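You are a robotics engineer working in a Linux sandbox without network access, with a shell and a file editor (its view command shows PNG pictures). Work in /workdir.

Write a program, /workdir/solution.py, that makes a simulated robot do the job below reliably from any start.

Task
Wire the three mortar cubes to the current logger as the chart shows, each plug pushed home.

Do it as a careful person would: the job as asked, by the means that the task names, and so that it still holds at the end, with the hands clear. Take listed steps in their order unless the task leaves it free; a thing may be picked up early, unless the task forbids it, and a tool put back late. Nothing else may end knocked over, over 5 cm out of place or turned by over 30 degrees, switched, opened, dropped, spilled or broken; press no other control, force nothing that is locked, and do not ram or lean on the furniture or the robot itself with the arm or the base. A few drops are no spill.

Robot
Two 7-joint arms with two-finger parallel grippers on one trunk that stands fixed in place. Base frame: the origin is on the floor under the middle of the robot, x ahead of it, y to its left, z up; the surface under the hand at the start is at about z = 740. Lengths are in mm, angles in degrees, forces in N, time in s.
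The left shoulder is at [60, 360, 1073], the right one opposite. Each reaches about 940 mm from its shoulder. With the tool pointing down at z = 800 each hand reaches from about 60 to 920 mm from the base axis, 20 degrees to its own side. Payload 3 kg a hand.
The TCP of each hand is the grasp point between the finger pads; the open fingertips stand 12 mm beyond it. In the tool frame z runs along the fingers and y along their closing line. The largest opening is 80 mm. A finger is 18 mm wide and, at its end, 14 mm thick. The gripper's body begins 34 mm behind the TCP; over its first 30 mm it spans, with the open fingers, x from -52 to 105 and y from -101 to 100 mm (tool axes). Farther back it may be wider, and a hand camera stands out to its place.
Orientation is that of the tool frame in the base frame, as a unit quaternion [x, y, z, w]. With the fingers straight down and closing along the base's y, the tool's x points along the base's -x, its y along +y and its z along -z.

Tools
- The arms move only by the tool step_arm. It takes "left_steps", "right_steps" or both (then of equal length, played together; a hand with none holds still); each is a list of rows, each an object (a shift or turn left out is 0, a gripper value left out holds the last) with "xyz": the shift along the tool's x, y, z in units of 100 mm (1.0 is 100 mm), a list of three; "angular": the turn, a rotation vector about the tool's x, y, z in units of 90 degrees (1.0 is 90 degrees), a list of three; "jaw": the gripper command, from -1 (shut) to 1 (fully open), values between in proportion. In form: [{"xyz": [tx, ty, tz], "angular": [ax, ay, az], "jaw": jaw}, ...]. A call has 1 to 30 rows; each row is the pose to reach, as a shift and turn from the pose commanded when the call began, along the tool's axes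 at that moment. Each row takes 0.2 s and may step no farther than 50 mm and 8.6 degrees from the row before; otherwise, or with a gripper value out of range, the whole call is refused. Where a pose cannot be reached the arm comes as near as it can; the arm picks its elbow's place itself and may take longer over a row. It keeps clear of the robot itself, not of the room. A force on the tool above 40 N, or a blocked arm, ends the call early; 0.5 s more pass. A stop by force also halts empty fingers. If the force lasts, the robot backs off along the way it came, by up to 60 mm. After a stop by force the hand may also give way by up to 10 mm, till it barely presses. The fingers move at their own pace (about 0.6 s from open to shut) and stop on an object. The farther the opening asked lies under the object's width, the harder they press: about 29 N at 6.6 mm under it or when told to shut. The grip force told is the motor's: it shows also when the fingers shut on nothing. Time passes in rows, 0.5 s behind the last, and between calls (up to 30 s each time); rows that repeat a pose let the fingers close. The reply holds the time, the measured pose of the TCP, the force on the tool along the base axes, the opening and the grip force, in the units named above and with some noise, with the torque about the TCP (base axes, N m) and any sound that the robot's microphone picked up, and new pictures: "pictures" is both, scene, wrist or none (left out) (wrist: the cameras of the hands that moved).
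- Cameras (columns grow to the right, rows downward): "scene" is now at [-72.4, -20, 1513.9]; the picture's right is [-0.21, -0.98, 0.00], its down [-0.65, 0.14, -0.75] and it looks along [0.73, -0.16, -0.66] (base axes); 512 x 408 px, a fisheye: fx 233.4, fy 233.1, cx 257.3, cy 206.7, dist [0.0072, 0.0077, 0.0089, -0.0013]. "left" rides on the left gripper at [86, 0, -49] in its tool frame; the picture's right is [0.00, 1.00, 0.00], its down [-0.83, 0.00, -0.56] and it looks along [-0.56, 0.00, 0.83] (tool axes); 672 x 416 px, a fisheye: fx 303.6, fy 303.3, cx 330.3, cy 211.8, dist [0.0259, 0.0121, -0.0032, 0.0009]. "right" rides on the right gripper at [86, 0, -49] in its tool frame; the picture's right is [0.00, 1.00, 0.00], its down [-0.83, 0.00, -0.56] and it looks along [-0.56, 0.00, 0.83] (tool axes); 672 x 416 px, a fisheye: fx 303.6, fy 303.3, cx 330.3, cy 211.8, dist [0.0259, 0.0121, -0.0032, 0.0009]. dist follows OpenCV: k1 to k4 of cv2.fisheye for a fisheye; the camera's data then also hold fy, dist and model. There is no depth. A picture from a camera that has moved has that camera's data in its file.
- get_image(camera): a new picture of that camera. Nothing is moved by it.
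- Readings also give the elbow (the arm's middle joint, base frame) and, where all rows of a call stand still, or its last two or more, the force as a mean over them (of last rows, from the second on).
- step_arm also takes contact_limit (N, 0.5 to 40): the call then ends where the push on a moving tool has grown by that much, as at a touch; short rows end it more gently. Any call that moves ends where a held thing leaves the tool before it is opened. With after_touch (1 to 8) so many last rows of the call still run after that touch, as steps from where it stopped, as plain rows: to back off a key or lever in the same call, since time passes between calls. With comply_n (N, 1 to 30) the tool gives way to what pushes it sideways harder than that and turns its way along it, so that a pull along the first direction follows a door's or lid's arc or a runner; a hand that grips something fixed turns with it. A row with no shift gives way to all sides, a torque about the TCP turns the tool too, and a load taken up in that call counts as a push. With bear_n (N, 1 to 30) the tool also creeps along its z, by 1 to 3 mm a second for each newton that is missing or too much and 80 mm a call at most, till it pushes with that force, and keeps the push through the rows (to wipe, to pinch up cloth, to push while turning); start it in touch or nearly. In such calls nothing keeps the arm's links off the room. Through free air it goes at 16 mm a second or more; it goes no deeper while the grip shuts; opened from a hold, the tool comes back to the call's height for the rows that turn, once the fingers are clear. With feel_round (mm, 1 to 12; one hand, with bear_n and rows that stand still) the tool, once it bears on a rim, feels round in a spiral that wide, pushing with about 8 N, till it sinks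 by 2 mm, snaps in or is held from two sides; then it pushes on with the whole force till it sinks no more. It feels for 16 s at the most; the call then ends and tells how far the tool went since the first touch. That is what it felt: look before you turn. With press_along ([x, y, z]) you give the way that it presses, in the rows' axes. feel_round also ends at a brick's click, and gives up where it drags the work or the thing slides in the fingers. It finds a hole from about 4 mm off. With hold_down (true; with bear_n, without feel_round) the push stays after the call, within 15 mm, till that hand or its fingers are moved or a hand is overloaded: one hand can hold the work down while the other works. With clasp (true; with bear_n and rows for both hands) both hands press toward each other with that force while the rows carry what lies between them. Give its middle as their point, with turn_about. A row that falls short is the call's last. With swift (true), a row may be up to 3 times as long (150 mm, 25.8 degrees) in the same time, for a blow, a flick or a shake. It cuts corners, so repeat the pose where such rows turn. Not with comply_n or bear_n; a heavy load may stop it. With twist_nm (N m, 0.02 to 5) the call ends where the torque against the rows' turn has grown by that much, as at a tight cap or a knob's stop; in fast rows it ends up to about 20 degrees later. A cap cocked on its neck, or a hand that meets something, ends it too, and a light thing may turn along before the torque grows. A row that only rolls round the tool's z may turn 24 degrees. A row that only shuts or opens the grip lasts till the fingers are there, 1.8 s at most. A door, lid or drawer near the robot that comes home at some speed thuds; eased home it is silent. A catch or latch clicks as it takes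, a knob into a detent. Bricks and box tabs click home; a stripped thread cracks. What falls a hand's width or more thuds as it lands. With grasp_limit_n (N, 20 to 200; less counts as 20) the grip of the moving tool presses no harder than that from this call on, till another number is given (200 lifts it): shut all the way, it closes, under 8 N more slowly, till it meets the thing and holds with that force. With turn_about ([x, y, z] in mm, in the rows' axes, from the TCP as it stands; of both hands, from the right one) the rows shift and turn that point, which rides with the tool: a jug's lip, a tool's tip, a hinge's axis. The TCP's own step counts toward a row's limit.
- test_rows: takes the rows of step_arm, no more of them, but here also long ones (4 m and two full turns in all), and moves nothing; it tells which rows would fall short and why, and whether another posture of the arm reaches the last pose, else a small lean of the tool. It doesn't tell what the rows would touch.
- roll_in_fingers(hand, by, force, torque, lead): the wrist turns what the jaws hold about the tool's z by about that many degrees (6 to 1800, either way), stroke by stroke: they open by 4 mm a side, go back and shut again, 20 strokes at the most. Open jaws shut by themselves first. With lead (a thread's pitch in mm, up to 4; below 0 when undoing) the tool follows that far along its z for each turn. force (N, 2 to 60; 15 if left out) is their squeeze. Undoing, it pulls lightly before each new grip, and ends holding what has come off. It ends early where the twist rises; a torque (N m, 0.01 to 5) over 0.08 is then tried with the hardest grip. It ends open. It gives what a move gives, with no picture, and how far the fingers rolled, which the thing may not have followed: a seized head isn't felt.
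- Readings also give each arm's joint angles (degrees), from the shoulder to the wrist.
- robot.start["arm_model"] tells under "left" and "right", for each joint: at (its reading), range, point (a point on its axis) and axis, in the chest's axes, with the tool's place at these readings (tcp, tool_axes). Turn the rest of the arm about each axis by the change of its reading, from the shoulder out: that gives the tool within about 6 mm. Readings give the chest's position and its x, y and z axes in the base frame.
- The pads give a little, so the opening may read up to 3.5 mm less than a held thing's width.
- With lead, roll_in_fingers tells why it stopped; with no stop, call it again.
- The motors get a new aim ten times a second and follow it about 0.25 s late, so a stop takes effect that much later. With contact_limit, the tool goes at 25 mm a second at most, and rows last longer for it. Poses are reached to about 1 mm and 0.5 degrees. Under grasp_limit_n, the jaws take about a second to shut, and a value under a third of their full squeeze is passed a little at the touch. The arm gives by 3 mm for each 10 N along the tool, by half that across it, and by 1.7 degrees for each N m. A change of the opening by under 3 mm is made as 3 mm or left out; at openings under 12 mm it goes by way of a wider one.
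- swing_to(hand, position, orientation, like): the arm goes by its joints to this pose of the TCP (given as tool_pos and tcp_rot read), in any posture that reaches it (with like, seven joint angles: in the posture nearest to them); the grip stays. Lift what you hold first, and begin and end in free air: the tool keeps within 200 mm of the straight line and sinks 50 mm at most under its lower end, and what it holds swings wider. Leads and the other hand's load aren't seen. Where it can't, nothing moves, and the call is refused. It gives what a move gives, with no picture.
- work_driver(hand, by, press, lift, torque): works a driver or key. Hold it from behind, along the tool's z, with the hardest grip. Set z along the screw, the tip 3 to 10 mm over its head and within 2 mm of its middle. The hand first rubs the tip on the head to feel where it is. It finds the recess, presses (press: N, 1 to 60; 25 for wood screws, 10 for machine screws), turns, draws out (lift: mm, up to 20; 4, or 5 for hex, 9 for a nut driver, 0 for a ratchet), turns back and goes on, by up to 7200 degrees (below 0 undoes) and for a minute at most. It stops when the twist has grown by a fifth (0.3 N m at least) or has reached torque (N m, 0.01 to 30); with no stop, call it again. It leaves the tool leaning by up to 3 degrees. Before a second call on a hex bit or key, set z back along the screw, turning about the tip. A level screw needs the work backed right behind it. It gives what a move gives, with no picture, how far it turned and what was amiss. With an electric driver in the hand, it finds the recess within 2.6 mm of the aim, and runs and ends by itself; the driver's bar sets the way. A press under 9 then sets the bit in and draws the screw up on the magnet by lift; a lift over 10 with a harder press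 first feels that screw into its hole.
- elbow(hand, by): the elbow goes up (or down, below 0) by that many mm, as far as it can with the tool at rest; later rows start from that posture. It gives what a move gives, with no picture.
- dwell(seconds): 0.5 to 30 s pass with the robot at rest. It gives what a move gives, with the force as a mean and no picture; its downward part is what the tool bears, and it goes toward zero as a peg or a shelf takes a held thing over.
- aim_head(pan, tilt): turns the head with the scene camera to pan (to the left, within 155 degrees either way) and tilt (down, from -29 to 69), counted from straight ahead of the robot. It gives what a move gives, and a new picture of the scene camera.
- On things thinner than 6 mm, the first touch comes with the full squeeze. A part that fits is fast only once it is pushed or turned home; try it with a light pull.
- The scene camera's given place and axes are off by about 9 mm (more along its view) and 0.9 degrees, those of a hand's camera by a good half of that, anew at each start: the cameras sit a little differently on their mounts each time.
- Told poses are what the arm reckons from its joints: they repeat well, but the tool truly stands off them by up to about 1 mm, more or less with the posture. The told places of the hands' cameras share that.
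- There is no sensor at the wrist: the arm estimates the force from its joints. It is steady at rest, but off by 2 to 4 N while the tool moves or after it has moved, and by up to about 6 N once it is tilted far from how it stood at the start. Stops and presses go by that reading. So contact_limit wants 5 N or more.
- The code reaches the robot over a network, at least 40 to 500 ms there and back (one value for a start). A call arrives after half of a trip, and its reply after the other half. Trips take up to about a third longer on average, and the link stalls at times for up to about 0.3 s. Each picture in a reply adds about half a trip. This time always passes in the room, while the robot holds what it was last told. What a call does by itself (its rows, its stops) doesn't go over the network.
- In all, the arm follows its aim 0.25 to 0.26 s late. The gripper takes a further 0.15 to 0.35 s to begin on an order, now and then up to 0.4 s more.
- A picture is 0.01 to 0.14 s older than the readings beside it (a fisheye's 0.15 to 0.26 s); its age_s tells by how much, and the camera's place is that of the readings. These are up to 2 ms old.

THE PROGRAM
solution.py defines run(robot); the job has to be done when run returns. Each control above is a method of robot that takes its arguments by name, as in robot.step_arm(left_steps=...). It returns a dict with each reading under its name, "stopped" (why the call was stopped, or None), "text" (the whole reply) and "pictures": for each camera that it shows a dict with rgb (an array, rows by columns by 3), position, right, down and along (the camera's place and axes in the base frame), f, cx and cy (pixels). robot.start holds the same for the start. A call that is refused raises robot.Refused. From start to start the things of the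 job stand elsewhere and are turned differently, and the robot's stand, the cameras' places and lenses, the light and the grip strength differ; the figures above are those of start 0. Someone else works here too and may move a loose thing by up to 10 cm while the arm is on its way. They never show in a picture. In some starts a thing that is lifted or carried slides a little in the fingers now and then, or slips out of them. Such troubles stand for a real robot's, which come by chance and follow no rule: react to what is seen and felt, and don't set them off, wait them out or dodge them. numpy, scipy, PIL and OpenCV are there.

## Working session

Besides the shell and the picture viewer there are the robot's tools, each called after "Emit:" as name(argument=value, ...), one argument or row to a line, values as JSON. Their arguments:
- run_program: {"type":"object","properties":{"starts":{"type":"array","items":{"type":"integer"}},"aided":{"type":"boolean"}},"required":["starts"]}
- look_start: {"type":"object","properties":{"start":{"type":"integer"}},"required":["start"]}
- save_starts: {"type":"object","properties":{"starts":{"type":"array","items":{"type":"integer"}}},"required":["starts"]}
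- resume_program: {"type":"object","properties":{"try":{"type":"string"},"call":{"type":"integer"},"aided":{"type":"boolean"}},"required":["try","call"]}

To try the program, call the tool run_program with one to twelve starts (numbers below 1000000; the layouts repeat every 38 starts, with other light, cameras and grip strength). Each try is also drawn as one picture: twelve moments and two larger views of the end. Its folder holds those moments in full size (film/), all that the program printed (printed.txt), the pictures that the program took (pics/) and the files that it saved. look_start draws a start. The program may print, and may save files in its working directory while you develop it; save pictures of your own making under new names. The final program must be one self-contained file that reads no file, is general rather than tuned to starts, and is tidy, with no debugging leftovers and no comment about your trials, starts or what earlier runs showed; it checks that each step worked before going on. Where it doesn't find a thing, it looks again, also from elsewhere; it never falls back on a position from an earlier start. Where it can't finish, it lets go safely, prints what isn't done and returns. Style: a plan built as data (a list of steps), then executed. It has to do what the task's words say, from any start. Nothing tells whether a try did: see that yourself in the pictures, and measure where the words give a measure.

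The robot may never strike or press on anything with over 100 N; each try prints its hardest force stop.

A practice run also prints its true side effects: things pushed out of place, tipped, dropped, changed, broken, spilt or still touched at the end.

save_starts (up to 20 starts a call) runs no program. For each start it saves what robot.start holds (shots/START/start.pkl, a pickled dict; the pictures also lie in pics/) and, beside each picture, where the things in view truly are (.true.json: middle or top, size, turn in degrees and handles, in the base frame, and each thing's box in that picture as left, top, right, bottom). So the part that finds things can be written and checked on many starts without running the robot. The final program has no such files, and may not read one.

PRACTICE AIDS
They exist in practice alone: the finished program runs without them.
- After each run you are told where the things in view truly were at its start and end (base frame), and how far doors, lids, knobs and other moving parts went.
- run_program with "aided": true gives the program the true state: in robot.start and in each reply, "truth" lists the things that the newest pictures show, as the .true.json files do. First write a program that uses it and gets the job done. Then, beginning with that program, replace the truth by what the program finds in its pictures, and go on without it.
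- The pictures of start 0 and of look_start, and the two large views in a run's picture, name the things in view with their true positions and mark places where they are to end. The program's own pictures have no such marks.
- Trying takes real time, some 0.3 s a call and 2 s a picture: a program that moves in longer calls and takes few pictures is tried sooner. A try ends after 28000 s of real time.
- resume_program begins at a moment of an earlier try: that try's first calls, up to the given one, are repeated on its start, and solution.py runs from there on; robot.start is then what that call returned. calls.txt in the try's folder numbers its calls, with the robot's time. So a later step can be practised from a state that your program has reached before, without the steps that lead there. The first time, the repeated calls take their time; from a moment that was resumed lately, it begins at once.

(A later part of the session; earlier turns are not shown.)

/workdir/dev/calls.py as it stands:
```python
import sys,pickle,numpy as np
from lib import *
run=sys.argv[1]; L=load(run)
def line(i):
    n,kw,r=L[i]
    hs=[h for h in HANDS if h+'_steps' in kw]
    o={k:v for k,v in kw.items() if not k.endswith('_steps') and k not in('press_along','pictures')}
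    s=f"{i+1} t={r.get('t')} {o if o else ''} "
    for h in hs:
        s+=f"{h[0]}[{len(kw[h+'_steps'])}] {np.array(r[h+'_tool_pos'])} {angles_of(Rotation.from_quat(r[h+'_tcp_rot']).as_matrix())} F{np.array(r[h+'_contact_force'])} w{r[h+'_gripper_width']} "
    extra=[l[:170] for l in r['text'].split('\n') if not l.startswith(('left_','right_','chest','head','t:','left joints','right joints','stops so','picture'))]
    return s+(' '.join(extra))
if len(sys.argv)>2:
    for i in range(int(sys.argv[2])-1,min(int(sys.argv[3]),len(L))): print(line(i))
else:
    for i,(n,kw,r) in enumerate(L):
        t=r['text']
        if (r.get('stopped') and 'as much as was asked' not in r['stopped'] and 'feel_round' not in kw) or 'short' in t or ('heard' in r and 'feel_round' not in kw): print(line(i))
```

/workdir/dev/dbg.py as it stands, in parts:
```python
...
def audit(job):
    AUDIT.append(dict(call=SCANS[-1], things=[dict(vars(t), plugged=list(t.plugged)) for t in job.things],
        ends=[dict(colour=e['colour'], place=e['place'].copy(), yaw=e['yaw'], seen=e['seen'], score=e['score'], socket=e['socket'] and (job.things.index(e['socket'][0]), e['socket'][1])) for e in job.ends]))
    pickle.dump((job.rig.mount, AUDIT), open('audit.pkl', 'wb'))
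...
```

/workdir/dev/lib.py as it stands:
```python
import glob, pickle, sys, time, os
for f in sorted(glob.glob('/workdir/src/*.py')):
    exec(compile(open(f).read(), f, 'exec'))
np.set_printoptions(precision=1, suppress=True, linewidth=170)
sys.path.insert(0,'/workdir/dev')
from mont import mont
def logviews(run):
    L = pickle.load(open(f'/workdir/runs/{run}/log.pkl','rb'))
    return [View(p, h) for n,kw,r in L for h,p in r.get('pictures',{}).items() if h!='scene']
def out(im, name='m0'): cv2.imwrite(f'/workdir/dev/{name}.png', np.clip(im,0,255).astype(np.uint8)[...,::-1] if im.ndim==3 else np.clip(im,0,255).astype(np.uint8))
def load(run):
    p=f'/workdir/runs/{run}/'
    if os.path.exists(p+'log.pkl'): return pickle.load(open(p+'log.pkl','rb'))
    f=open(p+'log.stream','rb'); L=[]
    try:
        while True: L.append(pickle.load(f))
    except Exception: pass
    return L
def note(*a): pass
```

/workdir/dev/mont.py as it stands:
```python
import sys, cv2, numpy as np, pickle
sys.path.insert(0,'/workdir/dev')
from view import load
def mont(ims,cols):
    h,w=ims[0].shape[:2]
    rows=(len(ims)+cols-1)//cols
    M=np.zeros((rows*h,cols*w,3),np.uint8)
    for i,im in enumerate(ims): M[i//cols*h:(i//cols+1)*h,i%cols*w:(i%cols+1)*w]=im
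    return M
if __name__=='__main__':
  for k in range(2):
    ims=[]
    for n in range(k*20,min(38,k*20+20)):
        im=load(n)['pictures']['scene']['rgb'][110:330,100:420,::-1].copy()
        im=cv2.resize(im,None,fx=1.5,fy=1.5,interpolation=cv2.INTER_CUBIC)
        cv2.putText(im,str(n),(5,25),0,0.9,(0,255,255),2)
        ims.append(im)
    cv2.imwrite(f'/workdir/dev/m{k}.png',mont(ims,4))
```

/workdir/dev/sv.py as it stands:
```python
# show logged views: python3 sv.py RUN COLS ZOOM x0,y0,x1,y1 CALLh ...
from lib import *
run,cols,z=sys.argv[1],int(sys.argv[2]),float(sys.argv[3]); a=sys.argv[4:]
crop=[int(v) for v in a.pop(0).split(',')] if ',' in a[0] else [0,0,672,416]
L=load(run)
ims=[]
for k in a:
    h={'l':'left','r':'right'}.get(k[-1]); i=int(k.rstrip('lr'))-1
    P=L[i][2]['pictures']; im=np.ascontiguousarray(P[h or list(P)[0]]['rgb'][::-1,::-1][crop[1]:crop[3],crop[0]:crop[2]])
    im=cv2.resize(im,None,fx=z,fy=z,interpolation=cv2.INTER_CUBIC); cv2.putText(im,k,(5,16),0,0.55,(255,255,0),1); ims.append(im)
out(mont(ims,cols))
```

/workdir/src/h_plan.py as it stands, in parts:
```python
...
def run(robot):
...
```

View /workdir/dev/m0.png

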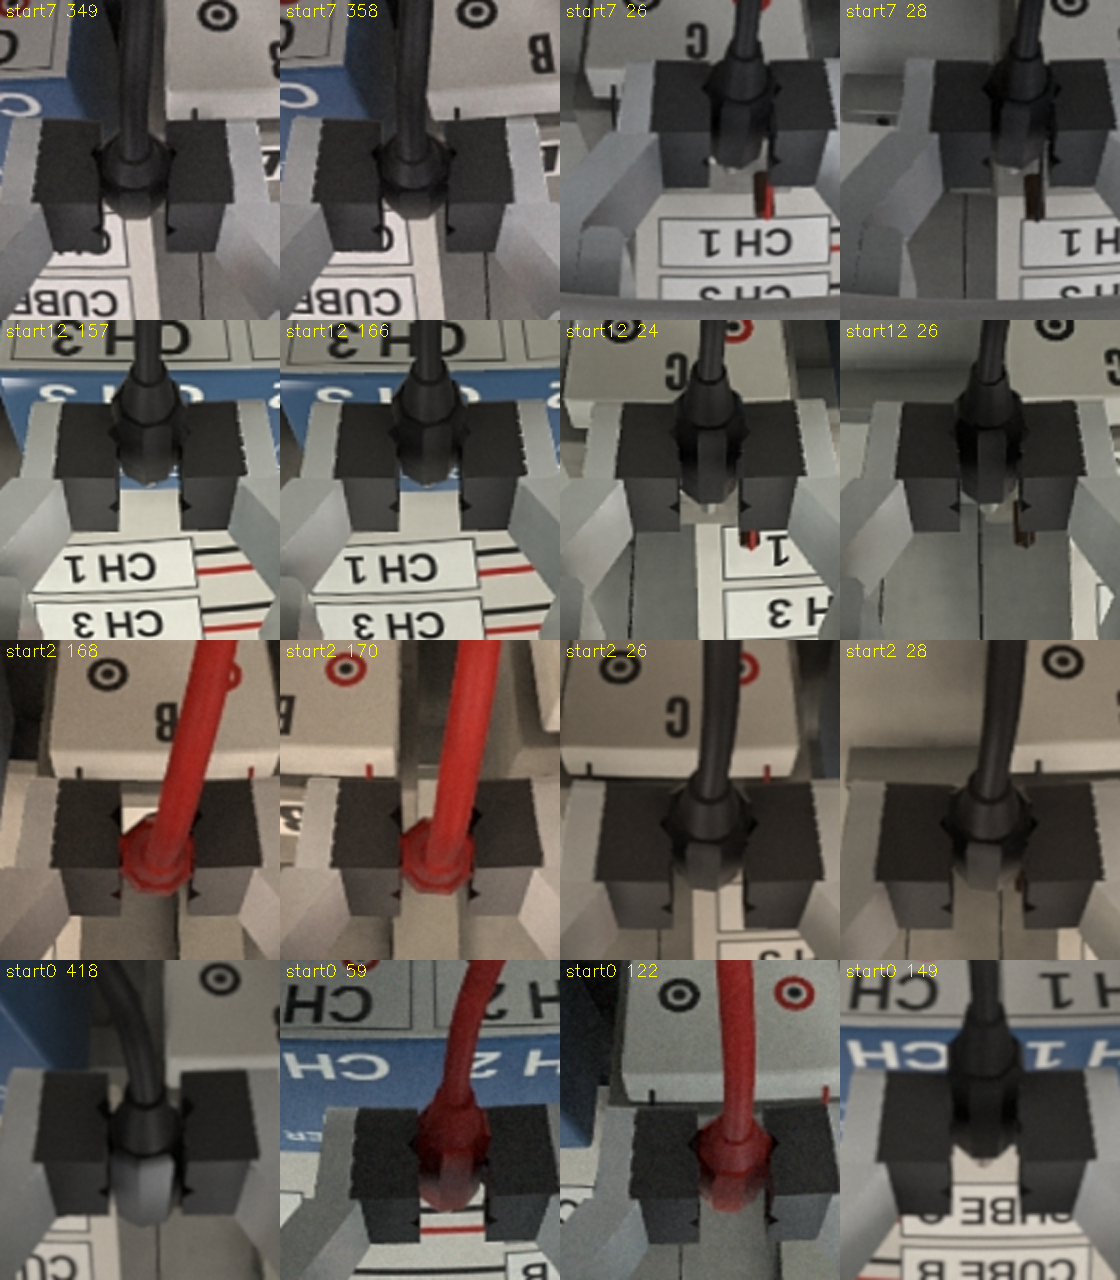

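```bash
cd /workdir; python3 dev/sum.py 016_start4 016_start11 016_start13 016_start14 016_start15 016_start19 | cut -c1-130
```

```text
== 016_start4
34s c16 r0>A0 (512,204,-40) plug/l 0.0 F15 S24 r S1 L! r
120s c54 r1>L2 (502,180,-94) plug/l 0.0 F13 S3 L!
184s c81 b11>L5 (478,15,33) plug/r 0.05 F13 S7!
258s c110 b10>B1 (444,58,58) plug/l 0.0 F10 S57 r S6! r
344s c146 r2>L4 (687,131,-68) rake/l 0.11
371s c159 r2>L4 (610,121,-90) move/r 0.48 touch0.7 w12.6 <a plug could not be taken>
405s c177 r2>L4 (614,116,-76) plug/l 0.0.. F13 S2 L!
470s c206 r3>B0 (735,131,-110) <a plug lies where it cannot be taken>
482s c212 r3>B0 (735,131,-111) <a plug lies where it cannot be taken>
495s c218 r3>B0 (735,131,-110) <a plug lies where it cannot be taken>
508s c224 r3>B0 (735,130,-110) <a plug lies where it cannot be taken>
520s c230 r3>B0 (735,131,-110) <a plug lies where it cannot be taken>
533s c236 r3>B0 (735,131,-110) <a plug lies where it cannot be taken>
545s c242 r3>B0 (735,131,-110) <a plug lies where it cannot be taken>
558s c248 r3>B0 (735,131,-110) <a plug lies where it cannot be taken>
572s c254 b6>L1 (673,-42,74) rake/l 0.06..
608s c272 b6>L1 (587,-37,97) plug/r 0.5 F15 S9!
668s c298 b7>C1 (714,-57,91) rake/r 1.28
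696s c311 b7>C1 (628,-68,69) rake/l 0.18
727s c327 b7>C1 (588,-60,103) plug/r 0.8 F13 S6!
792s c356 r5>C0 (633,42,115) rake/l 0.42
825s c372 r5>C0 (607,29,110) move/l 0.38 lay
== 016_start11
32s c14 b6>L1 (599,-108,110) rake/l 0.06
62s c30 b6>L1 (581,-106,106) plug/r 0.0 F12 S3 L!
126s c57 b7>C1 (647,-89,94) rake/l 0.54
158s c73 b7>C1 (599,-94,122) rake/l 0.04
189s c89 b7>C1 (569,-90,111) plug/r 0.08 F14 S50 r S1 L! r
273s c126 r2>L4 (588,118,-124) rake/l 0.17
297s c139 r2>L4 (559,114,-118) rake/l 0.04
320s c152 r2>L4 (545,114,-116) plug/l 0.62 F9 S4 L!
385s c179 r3>B0 (625,92,-150) rake/l 0.36
412s c192 r3>B0 (605,72,-147) rake/l 0.11
436s c205 r3>B0 (591,73,-150) <a plug was not where it had been seen> <stopped in row 4 (right hand): the for>
479s c227 r3>B0 (591,73,-150) UNSEEN <the plug was not found>
507s c239 r3>B0 (591,73,-150) UNSEEN <the plug was not found>
533s c251 r3>B0 (591,73,-150) UNSEEN <the plug was not found>
560s c263 r3>B0 (591,73,-150) UNSEEN <the plug was not found>
567s c266 r1>C0 (542,-68,94) plug/r 0.0 F16 S4 L! r <cube B stands in the way> <cube B stands in the way> <cube B stands in the wa
633s c294 b8>A1 (523,44,-98) plug/l 0.59 F15 S31! r
701s c322 b9>L3 (491,52,-106) plug/l 0.0 F12 S6!
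760s c348 r4>A0 (457,139,-92) move/l 0.65 lay... <a cable was caught>
806s c369 r4>A0 (454,139,-92) plug/l 0.52. F16!
860s c390 r5>L2 (420,140,-100) plug/l 0.0. F12 S4 L!
933s c418 b10>L5 (459,-31,106) cable/r 0.0 lay
974s c436 b10>L5 (448,40,102) plug/r 0.0 F13 S2 L!
1038s c463 b11>B1 (439,-43,72) cable/r 0.25 lay
1083s c484 b11>B1 (449,38,69) plug/l 0.0 F19 S20! r r r r r
1182s c529 r3>B0 (591,73,-150) UNSEEN <the plug was not found>
1201s c541 r3>B0 (591,73,-150) UNSEEN <the plug was not found>
1222s c553 r3>B0 (591,73,-150) UNSEEN <the plug was not found>
1239s c565 r3>B0 (591,73,-150) UNSEEN <the plug was not found>
1259s c577 r3>B0 (591,73,-150) UNSEEN <the plug was not found>
1278s c589 r3>B0 (591,73,-150) UNSEEN <the plug was not found>
1297s c601 r3>B0 (591,73,-150) UNSEEN <the plug was not found>
1316s c613 r3>B0 (591,73,-150) UNSEEN <the plug was not found>
1321s c616 r0>L0 (501,-77,98) move/r 0.47 lay
1362s c635 r0>L0 (549,-70,100) plug/r 0.32 F7 S6 L! r r r r <stopped in row 4 (right hand): the for>
1478s c688 r3>B0 (591,73,-150) UNSEEN <the plug was not found>
1496s c700 r3>B0 (591,73,-150) UNSEEN <the plug was not found>
1517s c712 r3>B0 (591,73,-150) UNSEEN <the plug was not found>
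1536s c724 r3>B0 (591,73,-150) UNSEEN <the plug was not found>
1556s c736 r3>B0 (591,73,-150) UNSEEN <the plug was not found>
1575s c748 r3>B0 (591,73,-150) UNSEEN <the plug was not found>
1596s c760 r3>B0 (591,73,-150) UNSEEN <the plug was not found>
== 016_start13
34s c14 r5>L4 (652,129,-84) rake/l 0.04
61s c27 r5>L4 (600,124,-92) plug/l 0.57 touch-0.9 w12.1 <a plug could not be taken>
98s c42 r5>L4 (602,124,-94) move/l 0.72 lay
145s c61 r5>L4 (602,35,-122) plug/l 0.54 F11 S20! r
211s c88 r4>B0 (693,125,-124) move/l 0.24 lay.
263s c108 r4>B0 (529,16,-172) plug/l 0.0. F39 S8! r
348s c140 b11>B1 (636,6,114) rake/l 0.64
375s c153 b11>B1 (619,5,116) plug/l 0.0 F12 S4 L! <cube C stands in the way> <cube C stands in the way> <cube C stands in the way>
453s c182 r3>C0 (599,-59,108) plug/r 0.52 F36 S5! r
522s c209 r2>L0 (560,-72,108) plug/r 0.0 F16 S35 r S2 L!
== 016_start14
37s c14 b11>C1 (555,-120,35) plug/r 0.0 F17 S52 r S1 L! r
137s c53 b10>L1 (521,-69,26) plug/l 0.0 F14 S12 L! r
214s c81 r5>B0 (550,128,-36) plug/l 0.0 F19 S35 r S1 L! r
311s c119 r4>L4 (521,86,-29) plug/l 0.0 F13 S35! r
391s c149 b6>B1 (692,17,66) rake/l 0.09
421s c162 b6>B1 (667,27,71) move/l 0.48 touch0.3 w14.4 <a plug could not be taken>
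460s c177 b6>B1 (665,26,90) plug/l 0.47 F12 S3 L!
537s c205 b7>L5 (739,10,90) rake/r 0.04
575s c221 b7>L5 (676,12,112) plug/r 0.0 F10 S7!
651s c251 r2>L2 (689,138,-104) plug/l 0.0... <a cable was caught>
715s c275 r2>L2 (693,123,-134) move/l 0.04 lay
768s c294 r2>L2 (560,42,-148) plug/l 0.11 F13 S5!
842s c322 r3>A0 (794,208,32) rake/l 1.5
873s c335 r3>A0 (794,208,32) rake/l 0.6
904s c348 r3>A0 (755,115,-56) rake/l 0.8.
936s c362 r3>A0 (709,114,-62) rake/l 0.18
965s c375 r3>A0 (684,113,-72) plug/l 1.76 F16 S46 r S5! r
1061s c412 b8>A1 (621,53,-73) plug/l 0.36 touch6.4 w21.6 <a plug could not be taken>
1092s c425 b8>A1 (621,53,-75) plug/l 0.53 F20!
1180s c455 b9>L3 (619,55,104) UNSEEN <the plug was not found>
1210s c467 b9>L3 (619,55,104) UNSEEN <the plug was not found>
1234s c479 b9>L3 (619,55,104) UNSEEN <the plug was not found>
1259s c491 b9>L3 (619,55,104) UNSEEN <the plug was not found>
1282s c503 b9>L3 (619,55,104) UNSEEN <the plug was not found>
1304s c515 b9>L3 (619,55,104) UNSEEN <the plug was not found>
1329s c527 b9>L3 (619,55,104) UNSEEN <the plug was not found>
1352s c539 b9>L3 (619,55,104) UNSEEN <the plug was not found>
1358s c542 r1>C0 (650,-116,76) plug/r 0.0 F15 S5 L! r
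1430s c570 r0>L0 (624,-90,65) plug/l 0.0 F12 S2 L! r r r r
1557s c619 b9>L3 (619,55,104) UNSEEN <the plug was not found>
1580s c631 b9>L3 (619,55,104) UNSEEN <the plug was not found>
1602s c643 b9>L3 (619,55,104) UNSEEN <the plug was not found>
1624s c655 b9>L3 (619,55,104) UNSEEN <the plug was not found>
1650s c667 b9>L3 (619,55,104) UNSEEN <the plug was not found>
1672s c679 b9>L3 (619,55,104) UNSEEN <the plug was not found>
1696s c691 b9>L3 (619,55,104) UNSEEN <the plug was not found>
1719s c703 b9>L3 (619,55,104) UNSEEN <the plug was not found>
1742s c715 b9>L3 (619,55,104) UNSEEN <the plug was not found>
== 016_start15
35s c14 r4>L4 (640,62,-72) rake/l 0.06.
64s c28 r4>L4 (593,65,-104) plug/l 0.0 F16! S19 r
133s c53 r5>B0 (679,74,-84) rake/l 0.06
164s c66 r5>B0 (602,69,-116) plug/l 0.03 F12 S7 L! r
241s c96 b6>L1 (633,-46,110) plug/r 0.63 F18!
294s c116 b7>C1 (672,-32,120) rake/l 0.09..
334s c134 b7>C1 (623,-27,130) plug/r 0.36... <a cable was caught>
380s c156 b7>C1 (621,-22,137) <a plug was not where it had been seen>
394s c162 b7>C1 (621,-22,138) <a plug was not where it had been seen>
408s c168 b7>C1 (621,-22,137) <a plug was not where it had been seen>
421s c174 b7>C1 (621,-22,138) <a plug was not where it had been seen>
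435s c180 b7>C1 (621,-22,138) <a plug was not where it had been seen>
448s c186 b7>C1 (621,-22,137) <a plug was not where it had been seen>
461s c192 b10>L3 (611,161,-94) rake/l 0.21
489s c205 b10>L3 (590,160,-90) plug/l 0.0 F13 S5!
554s c231 b11>A1 (643,152,-140) rake/l 0.06
584s c244 b11>A1 (594,151,-155) plug/l 0.0 F13 S32! r
660s c272 r1>C0 (604,-112,104) plug/r 0.0 F14 S2 L!
726s c299 r0>L0 (564,-119,89) plug/r 0.11 F19!
786s c319 r2>A0 (532,186,-84) cable/l 0.25 lay
831s c337 r2>A0 (527,121,-86) plug/l 0.0 F13 S6 L! r
908s c365 r3>L2 (486,183,-98) plug/l 0.36 F15 S5!
978s c391 b8>L5 (479,-11,38) plug/r 0.49 F13 S1 L!
1049s c418 b9>B1 (452,29,78) plug/l 0.01 F13 S1 L L! r r
== 016_start19
36s c14 r1>A0 (473,107,-52) plug/l 0.0 F62 S16 L r S4! r
135s c52 r0>L2 (436,76,-30) plug/l 0.0 F13 S6!
201s c81 b10>B1 (600,-136,105) rake/l 0.04
234s c97 b10>B1 (550,-137,118) plug/r 0.0 F14 S1 L!
310s c126 b11>L5 (653,-124,66) rake/l 0.11...
349s c145 b11>L5 (558,-121,109) plug/r 0.0 F15 S27 r S4! r
430s c180 r4>L4 (596,21,-121) rake/l 0.18
456s c193 r4>L4 (549,18,-114) rake/l 0.06
480s c206 r4>L4 (534,18,-118) move/r 0.25 touch0.8 w15.8 <a plug could not be taken>
520s c224 r4>L4 (530,19,-114) cable/l 0.55 lay
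563s c242 r4>L4 (495,-35,-130) plug/l 0.0 F13 S1 L!
630s c270 r5>B0 (634,0,-117) rake/l 0.08..
660s c285 r5>B0 (544,-5,-110) plug/l 0.61 F9 S7!
725s c311 r2>C0 (560,-199,82) plug/r 0.0 F26 S2 L! r
789s c339 r3>L0 (523,-191,68) plug/r 0.15 F18 S17! r
857s c366 b7>A1 (514,42,-92) cable/l 1.54 lay
905s c384 b7>A1 (531,95,-54) plug/l 0.36. F20!
957s c405 b6>L3 (473,23,-88) plug/l 0.0 F13 S4 L!
1022s c432 b9>C1 (455,-92,119) plug/r 0.33 F14 S3 L L r S3 L r r S6 L! r
1130s c480 b8>L1 (503,-128,134) plug/r 0.0 F13 S1 L! r
```

```bash
cd /workdir; awk '/^plug black 9/{c++} c>=1 && c<=5' runs/016_start0/notes.txt | grep -E "tug|plug|choice|touch|back|lay" | head -50 | cut -c1-150; cd dev; python3 - <<'EOF'
from lib import *
L=load('016_start0')
print([i+1 for i in range(290,410) if L[i][2].get('pictures')])
EOF
```

```text
plug black 9 [534.6 -66.1] 78 seen True -> cube B 1 t 698.1 call 294
 choice plug right cost 0.58 trouble 0.44 tilt 10.0 yaw 80 along -10
 touch 1.5 rise 3.8 opening 22.0 width 10.5
  tug [532.7 -75.7 844. ] [ 3.2  0.6 -1. ] to [530.8 -76.7 885. ] call 302
  tug [532.1 -76.  848.1] [ 2.4  0.9 -0.8] to [530.8 -76.7 885. ] call 303
  tug [531.8 -75.5 853.8] [ 3.2  0.5 -1.1] to [530.8 -76.7 885. ] call 304
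plug black 9 [530.2 -60.3] 81 seen True -> cube B 1 t 740.9 call 315
 choice plug right cost 1.52 trouble 0.58 tilt 10.0 yaw 82 along -1
 touch 2.6 rise 3.8 opening 22.0 width 10.5
  tug [528.8 -60.9 842.2] [ 3.1 -0.1 -0.5] to [528.1 -61.5 885. ] call 323
  tug [529.2 -61.5 847.1] [ 4.1 -0.3 -1.1] to [528.1 -61.5 885. ] call 324
  tug [528.3 -60.4 856.3] [ 2.6 -0.1 -1.9] to [528.1 -61.5 885. ] call 325
plug black 9 [523.7 -60.6] 84 seen True -> cube B 1 t 794.9 call 336
 choice move left cost 1.48 trouble 0.42 tilt 10.0 yaw -96 along -1
 touch 3.9 rise 3.8 opening 22.0 width 11.3
 lay down (([564.3, -59.6, 745.5]), -96) 0.55
  tug [523.7 -56.4 853.8] [ 1.4  3.8 -3.5] to [522.3 -58.2 885. ] call 347
  tug [524.9 -56.5 866.6] [ 1.8  1.8 -3.9] to [522.3 -58.2 885. ] call 348
  tug [525.3 -56.6 870.3] [ 0.9  3.2 -4.4] to [522.3 -58.2 885. ] call 349
  tug [524.7 -57.  873.1] [ 3.   2.2 -3.9] to [522.3 -58.2 885. ] call 350
plug black 9 [514.1 -61.9] 84 seen True -> cube B 1 t 849.0 call 361
 choice plug right cost 2.16 trouble 0.42 tilt 10.0 yaw 84 along -10
 touch 1.3 rise 3.8 opening 22.0 width 10.9
  tug [513.2 -71.9 764.2] [ 1.6 -2.3  7.1] to [511.2 -71.6 885. ] call 369
  tug [511.4 -70.8 839.1] [ 3.4  0.1 -0.9] to [511.2 -71.6 885. ] call 370
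  tug [512.2 -70.3 845.7] [ 3.2 -0.6 -1.2] to [511.2 -71.6 885. ] call 371
  tug [511.7 -70.5 849.2] [ 1.8 -0.8  0.3] to [511.2 -71.6 885. ] call 372
plug black 9 [506.8 -60.3] 90 seen True -> cube B 1 t 893.2 call 383
 choice move left cost 2.06 trouble 0.24 tilt 10.0 yaw -60 along 10
 touch 0.6 rise 0.0 opening 32.0 width 10.1
 lay down (([564.3, -59.6, 745.5]), -90) 1.0
  tug [505.3 -48.  772.8] [-0.9  1.9 -1.7] to [505.7 -47.5 885. ] call 394
[294, 296, 297, 315, 317, 318, 336, 338, 342, 361, 363, 364, 383, 385, 389, 406, 408, 409, 410]
```

```bash
cd /workdir/dev; python3 calls.py 016_start0 299 308 | cut -c1-260; python3 sv.py 016_start0 2 0.9 294l 294r 296 315r 383r 406r
```

```text
299 t=712.3 {'contact_limit': 5.0} r[11] [531.9 -76.1 754.9] [80.  10.  -0.2] F[-0.3 -1.6  3. ] w22.2 stopped in row 11 (right hand): the force on the tool changed by as much as was asked; the commanded pose now lies on the row's line, as far along as the tool
300 t=713.1  r[1] [530.4 -77.1 758.1] [80.  10.  -0.2] F[ 0.6 -1.7  0.1] w22.2 
301 t=715.2  r[5] [530.5 -77.  758.1] [80.2 10.  -0.2] F[ 1.1 -1.4  0.4] w10.5 
302 t=719.7 {'contact_limit': 5.0} r[8] [532.7 -75.7 844. ] [80.  10.1 -0.3] F[ 3.2  0.6 -1. ] w10.1 stopped in row 6 (right hand): the force on the tool changed by as much as was asked; the commanded pose now lies on the row's line, as far along as the tool g
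303 t=721.0 {'contact_limit': 5.0} r[3] [532.1 -76.  848.1] [80.  10.  -0.2] F[ 2.4  0.9 -0.8] w10.1 stopped in row 1 (right hand): the force on the tool changed by as much as was asked; the commanded pose now lies on the row's line, as far along as the tool g
304 t=722.2 {'contact_limit': 5.0} r[3] [531.8 -75.5 853.8] [79.8 10.  -0.3] F[ 3.2  0.5 -1.1] w10.1 stopped in row 1 (right hand): the force on the tool changed by as much as was asked; the commanded pose now lies on the row's line, as far along as the tool g
305 t=723.1 {'contact_limit': 9.0} r[1] [531.4 -77.8 853.1] [79.8 10.3  0.1] F[ 4.4  2.5 -2.1] w10.1 
306 t=724.7  r[5] [530.1 -77.7 774.1] [80.  10.1  0.2] F[-0.1 -1.7  0.9] w10.1 
307 t=727.5 {'contact_limit': 5.0} r[11] [530.6 -78.  757.6] [80.4 10.2  0.3] F[-0.5 -1.6  1.5] w10.1 stopped in row 11 (right hand): the force on the tool changed by as much as was asked; the commanded pose now lies on the row's line, as far along as the tool
308 t=728.4  r[1] [530.7 -77.9 758.8] [80.4 10.1  0.4] F[-0.4 -1.3  0.5] w10.1 
```

View /workdir/dev/m0.png

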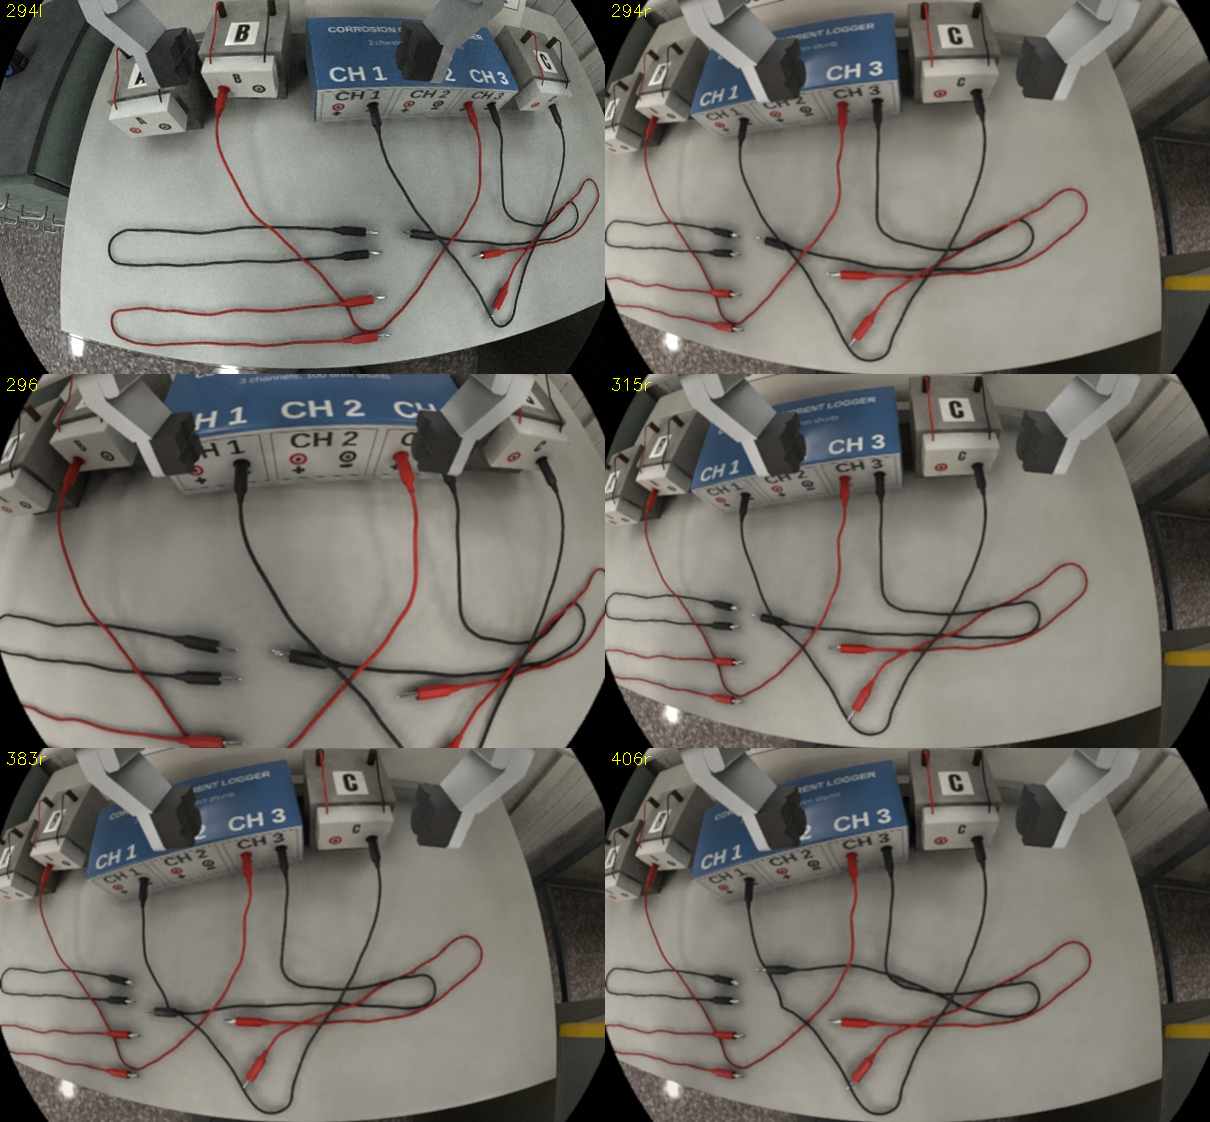

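```bash
cd /workdir/dev; python3 - <<'EOF'
from lib import *
ims=[]
def add(run,calls):
    L=load(run)
    for c,h in calls:
        while not L[c-1][2].get('pictures'): c+=1
        P=L[c-1][2]['pictures']; im=np.ascontiguousarray(P[h if h in P else list(P)[0]]['rgb'][::-1,::-1])[:,36:636].copy()
        cv2.putText(im,f'{run[4:]} {c}',(5,16),0,0.55,(255,255,0),1); ims.append(im)
add('016_start11',[(205,'left'),(206,'left')])
add('016_start14',[(455,'left'),(542,'right')])
add('016_start2',[(435,'right'),(436,'right')])
out(mont(ims,2))
EOF
ls ../runs/016_start15/pics | head -100 | tr '\n' ' ' | cut -c1-600
```

```text
000_left.json 000_left.png 000_right.json 000_right.png 000_scene.json 000_scene.png 003_left.json 003_left.png 003_right.json 003_right.png 005_left.json 005_left.png 005_right.json 005_right.png 006_left.json 006_left.png 006_right.json 006_right.png 008_left.json 008_left.png 008_right.json 008_right.png 009_left.json 009_left.png 009_right.json 009_right.png 011_left.json 011_left.png 011_right.json 011_right.png 015_left.json 015_left.png 019_left.json 019_left.png 019_right.json 019_right.png 022_left.json 022_left.png 038_left.json 038_left.png 038_right.json 038_right.png 041_left.json
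```

View /workdir/dev/m0.png

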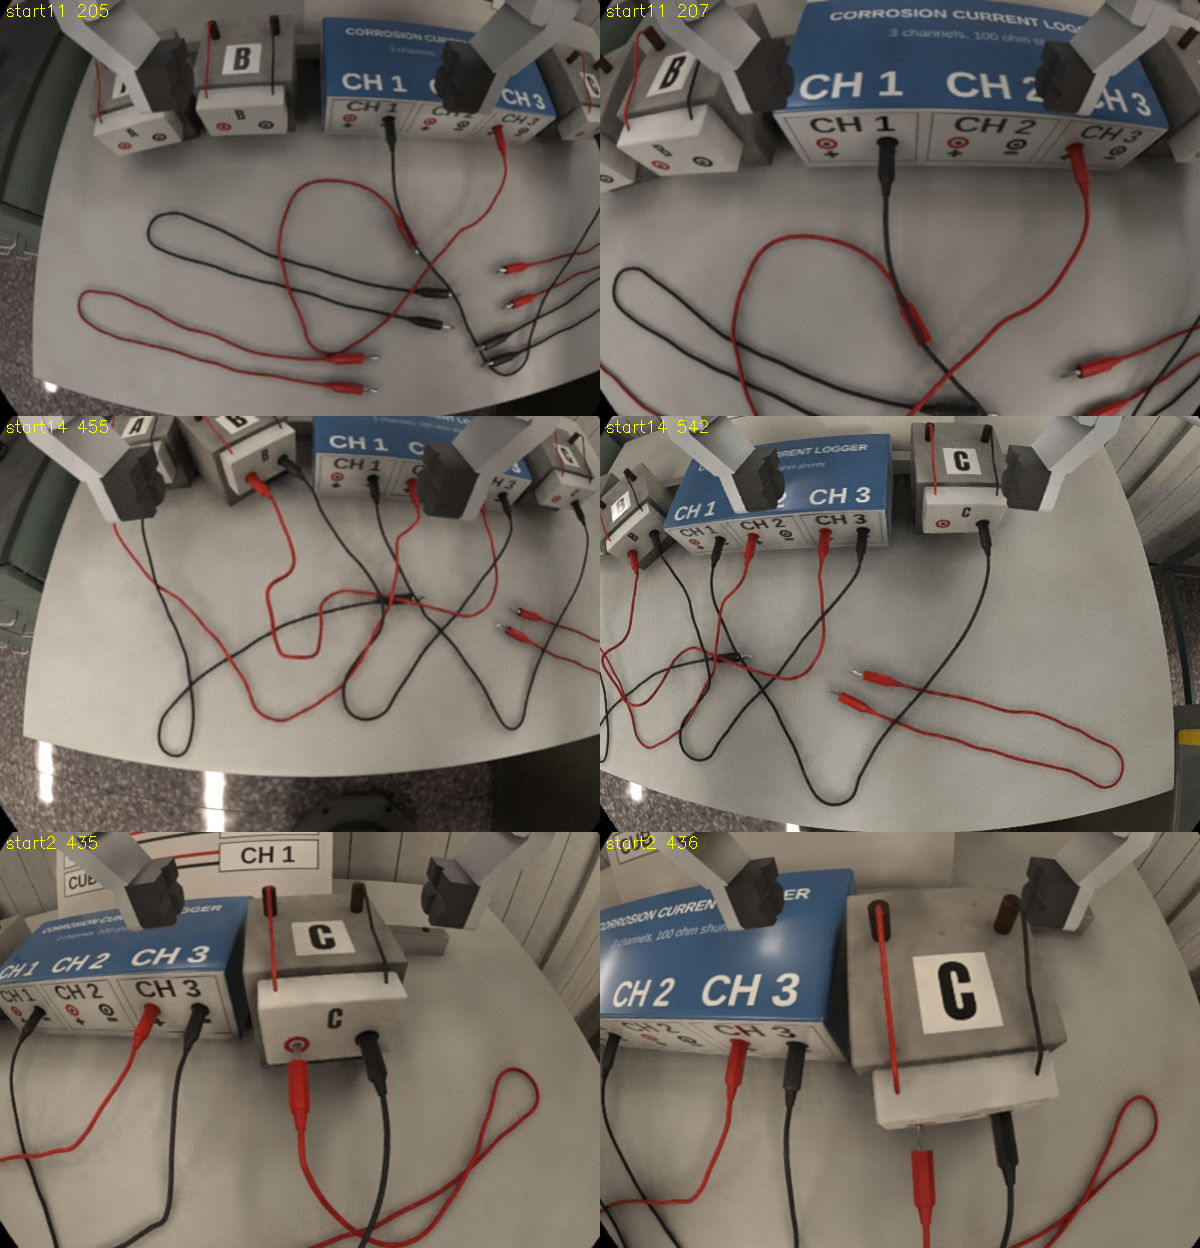

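```bash
cd /workdir; ls runs/016_start11 runs/; cat dev/t13.py | head -40; for r in runs/01[0-6]*; do [ -f $r/log.pkl ] && echo -n "$r $(grep -c truth $r/log.pkl) "; done
```

```text
runs/:
003_start0
004_start0
004_start17
004_start19
004_start25
004_start31
004_start5
005_start0
006_start17
006_start5
007_start0
007_start19
007_start26
007_start31
007_start4
008_start0
008_start1
008_start10
008_start11
008_start2
008_start3
008_start4
008_start5
008_start6
008_start7
008_start8
008_start9
009_start0
009_start10
009_start5
009_start7
010_start0
010_start1
010_start10
010_start2
010_start5
010_start7
011_start0
011_start1
011_start10
011_start3
011_start5
011_start6
012_start0
013_start0
013_start11
013_start19
013_start4
013_start5
013_start7
014_start11
014_start12
014_start19
015_start11
016_start0
016_start11
016_start12
016_start13
016_start14
016_start15
016_start19
016_start2
016_start4
016_start7

runs/016_start11:
audit.pkl
calls.txt
film
film.png
log.pkl
notes.txt
pics
printed.txt
solution.py
from t10 import *
import copy
for s in range(12):
    L,V,T=survey_of(f'008_start{s}')
    rail=max(T[0].middle[0]+26, max(t.middle[0] for t in T))
    out_=f'{s:2d} '+' '.join(f'({t.middle[0]-rail:.0f},{t.middle[1]-T[0].middle[1]:.0f},{t.yaw:.0f})' for t in T)+'\n    '
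    for t,n in zip(T,'LABC'):
        oth=[o for o in T if o is not t]
        gap=rail-t.middle[0]-(0 if t.is_logger else 50*abs(math.sin(math.radians(t.yaw))))
        for i in range(len(t.offsets)):
            r=[]
            for go in (0,max(gap,0)):
                for tilt in (10,22):
                    p=t.socket(i)+(go-20)*heading(t.yaw)+8*UP
                    r.append(room(oth,p,(t.yaw,tilt,0),24))
            if min(r)<3: out_+=f'{n}{i}:{np.round(r).astype(int)} '
    print(out_)
runs/010_start0 612 runs/010_start1 282 runs/010_start10 859 runs/010_start2 459 runs/010_start5 306 runs/010_start7 386 runs/011_start0 0 runs/011_start1 0 runs/011_start10 0 runs/011_start3 0 runs/011_start5 0 runs/011_start6 0 runs/012_start0 0 runs/013_start0 0 runs/013_start11 0 runs/013_start19 0 runs/013_start4 0 runs/013_start5 0 runs/013_start7 0 runs/014_start11 0 runs/014_start12 0 runs/014_start19 0 runs/016_start0 1 runs/016_start11 0 runs/016_start12 0 runs/016_start14 0 runs/016_start2 0 runs/016_start7 0 
```

```bash
cd /workdir/dev; python3 - <<'EOF'
from lib import *
L=load('010_start10')
c=[i for i,(n,kw,r) in enumerate(L) if len(r.get('pictures',{}))==2]
print(c)
for t in L[c[-3]][2]['truth']: print(str(t)[:260])
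A=pickle.load(open('/workdir/runs/010_start10/audit.pkl','rb')) if os.path.exists('/workdir/runs/010_start10/audit.pkl') else None
print(type(A), len(A) if A else None)
EOF
ls ../runs/010_start10; cat t20.py | head -30
```

```text
[0, 1, 2, 3, 4, 5, 8, 52, 67, 85, 99, 119, 135, 146, 164, 181, 200, 218, 235, 251, 278, 296, 323, 325, 331, 332, 333, 334, 341, 343, 344, 345, 352, 354, 355, 356, 363, 365, 366, 368, 375, 377, 378, 380, 387, 389, 390, 392, 399, 401, 402, 404, 411, 413, 414, 416, 423, 425, 426, 428, 435, 437, 438, 440, 447, 455, 464, 472, 480, 488, 496, 505, 513, 521, 529, 537, 546, 548, 555, 557, 564, 566, 567, 568, 575, 577, 584, 587, 594, 596, 603, 605, 612, 614, 621, 624, 631, 633, 640, 642, 649, 651, 658, 667, 675, 683, 691, 699, 708, 716, 724, 732, 740, 749, 757, 765, 773, 781, 790, 798, 806, 814, 822, 831, 839, 847, 855, 857]
{'name': 'red lead', 'centre': [489.0, 293.0, 742.0], 'corners': [[344.0, 187.0, 746.0], [573.0, 395.0, 742.0], [552.0, 418.0, 742.0], [344.0, 187.0, 746.0]], 'top_z': 746.0}
{'name': 'red plug', 'centre': [321.0, 165.0, 746.0], 'size': [11.0, 11.0, 48.0], 'yaw': -47.0, 'tilt': 90, 'foot_top_z': [740.0, 751.0]}
{'name': 'red plug', 'centre': [370.0, 192.0, 746.0], 'size': [11.0, 11.0, 48.0], 'yaw': 105.0, 'tilt': 90, 'foot_top_z': [740.0, 752.0]}
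{'name': 'black lead', 'centre': [528.0, 261.0, 766.0], 'corners': [[521.0, 210.0, 781.0], [594.0, 240.0, 769.0], [491.0, 342.0, 755.0], [459.0, 307.0, 746.0]], 'top_z': 811.0}
{'name': 'black plug', 'centre': [529.0, 208.0, 781.0], 'size': [11.0, 11.0, 48.0], 'yaw': 159.0, 'tilt': 141, 'foot_top_z': [758.0, 803.0]}
{'name': 'red lead', 'centre': [493.0, 280.0, 755.0], 'corners': [[622.0, 217.0, 800.0], [622.0, 217.0, 800.0], [415.0, 381.0, 743.0], [398.0, 358.0, 742.0]], 'top_z': 800.0}
{'name': 'red plug', 'centre': [654.0, 216.0, 800.0], 'size': [11.0, 11.0, 48.0], 'yaw': 158.0, 'tilt': 90, 'foot_top_z': [794.0, 806.0]}
{'name': 'black lead', 'centre': [446.0, -321.0, 742.0], 'corners': [[466.0, -465.0, 742.0], [495.0, -461.0, 742.0], [413.0, -167.0, 746.0], [392.0, -167.0, 746.0]], 'top_z': 746.0}
{'name': 'black plug', 'centre': [385.0, -135.0, 746.0], 'size': [11.0, 11.0, 48.0], 'yaw': 11.0, 'tilt': 90, 'foot_top_z': [740.0, 751.0]}
{'name': 'black plug', 'centre': [399.0, -139.0, 746.0], 'size': [11.0, 11.0, 48.0], 'yaw': 27.0, 'tilt': 90, 'foot_top_z': [740.0, 751.0]}
{'name': 'red lead', 'centre': [474.0, 104.0, 770.0], 'corners': [[538.0, -115.0, 799.0], [652.0, 204.0, 779.0], [405.0, 196.0, 754.0], [376.0, 65.0, 769.0]], 'top_z': 799.0}
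{'name': 'red plug', 'centre': [564.0, -134.0, 800.0], 'size': [11.0, 11.0, 48.0], 'yaw': -108.0, 'tilt': 91, 'foot_top_z': [794.0, 806.0]}
{'name': 'black lead', 'centre': [428.0, 181.0, 756.0], 'corners': [[333.0, 90.0, 742.0], [621.0, 173.0, 800.0], [539.0, 220.0, 753.0], [322.0, 154.0, 749.0]], 'top_z': 800.0}
{'name': 'black plug', 'centre': [653.0, 172.0, 800.0], 'size': [11.0, 11.0, 48.0], 'yaw': -84.0, 'tilt': 90, 'foot_top_z': [794.0, 806.0]}
{'name': 'wired mortar cube', 'centre': [607.0, -192.0, 801.0], 'size': [100.0, 124.0, 122.0], 'yaw': -125.0, 'tilt': 0, 'foot_top_z': [740.0, 862.0]}
{'name': 'current logger', 'centre': [529.0, 107.0, 781.0], 'size': [290.0, 124.0, 80.0], 'yaw': 172.0, 'tilt': 0, 'foot_top_z': [740.0, 822.0]}
<class 'tuple'> 2
audit.pkl
calls.txt
film
film.png
log.pkl
notes.txt
pics
printed.txt
solution.py
from t10 import *
run,call,colour,x,y,yaw=sys.argv[1],int(sys.argv[2]),sys.argv[3],*map(float,sys.argv[4:7])
L,V,T=survey_of(run)
v=V(call); place=np.array([x,y,PLUG_Z])
plan=Plan(v,place[:2]-(170,280),place[:2]+(140,280),[h for t in T for h in t.hulls()],0.7)
p=refine_plug(plan,colour,place,yaw); print(p['place'],p['yaw'],p['score'])
for g in plug_grips(plan,p,(10.,)): print(g.kind,round((g.spot-p['place'])@heading(p['yaw'])),g.opening,round(g.trouble,2),end='; ')
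c,t=clutter_about(plan,p)
sl=np.s_[140:340,280:520]
out(cv2.resize(np.hstack([plan.rgb[sl]]+[np.dstack([m[sl]*255]*3) for m in (c,t,plan.mask['red'],plan.mask['black'])])[::-1],None,fx=1,fy=1))
```

```bash
cd /workdir/dev; cat > t30.py <<'EOF'
# dataset of line-up views with the feel that followed
from lib import *
import re
D=[]
for run in ['016_start0','016_start2','016_start7','016_start11','016_start12','016_start14']:
    L=load(run); mount=pickle.load(open(f'/workdir/runs/{run}/audit.pkl','rb'))[0]
    along=None
    for l in open(f'/workdir/runs/{run}/notes.txt'):
        w=l.split()
        if w and w[0]=='choice': along=float(w[-1]); tilt=float(w[8])
        if w and w[0]=='touch': above,rise=float(w[1]),float(w[3])
        if w and w[0]=='feel':
            c=int(w[-1]); hand='left' if 'left_steps' in L[c-1][1] else 'right'
            pin=np.array(re.findall(r'\[([^\]]*)\]',l)[0].split(),float)
            ks=[k for k in range(c-7,c-2) if hand in L[k][2].get('pictures',{}) and 9<L[k][2][hand+'_gripper_width']<12]
            table=above if abs(above)<2.2 else 0.5
            D.append(dict(run=run,call=c,hand=hand,pin=pin,along=along,tilt=tilt,lift=max(table+rise,above+.3)-table,rise=rise,above=above,mount=mount[hand],colour=colour,
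                pics=[L[k][2]['pictures'][hand] for k in ks],pose=[(np.array(L[k][2][hand+'_tool_pos']),Rotation.from_quat(L[k][2][hand+'_tcp_rot']).as_matrix()) for k in ks],width=L[c-2][2][hand+'_gripper_width']))
        if w and w[0]=='plug': colour=w[1]
    del L
pickle.dump(D,open('held.pkl','wb')); print(len(D),[len(d['pics']) for d in D])
EOF
python3 t30.py
```

```text
72 [1, 1, 1, 2, 1, 1, 1, 1, 1, 2, 1, 1, 1, 2, 1, 1, 2, 1, 1, 2, 1, 1, 1, 1, 1, 1, 2, 1, 1, 2, 1, 1, 1, 1, 1, 1, 1, 1, 1, 1, 1, 1, 1, 1, 1, 1, 1, 1, 2, 1, 1, 1, 1, 1, 1, 1, 1, 1, 1, 1, 1, 2, 1, 2, 1, 1, 1, 1, 1, 1, 1, 1]
```

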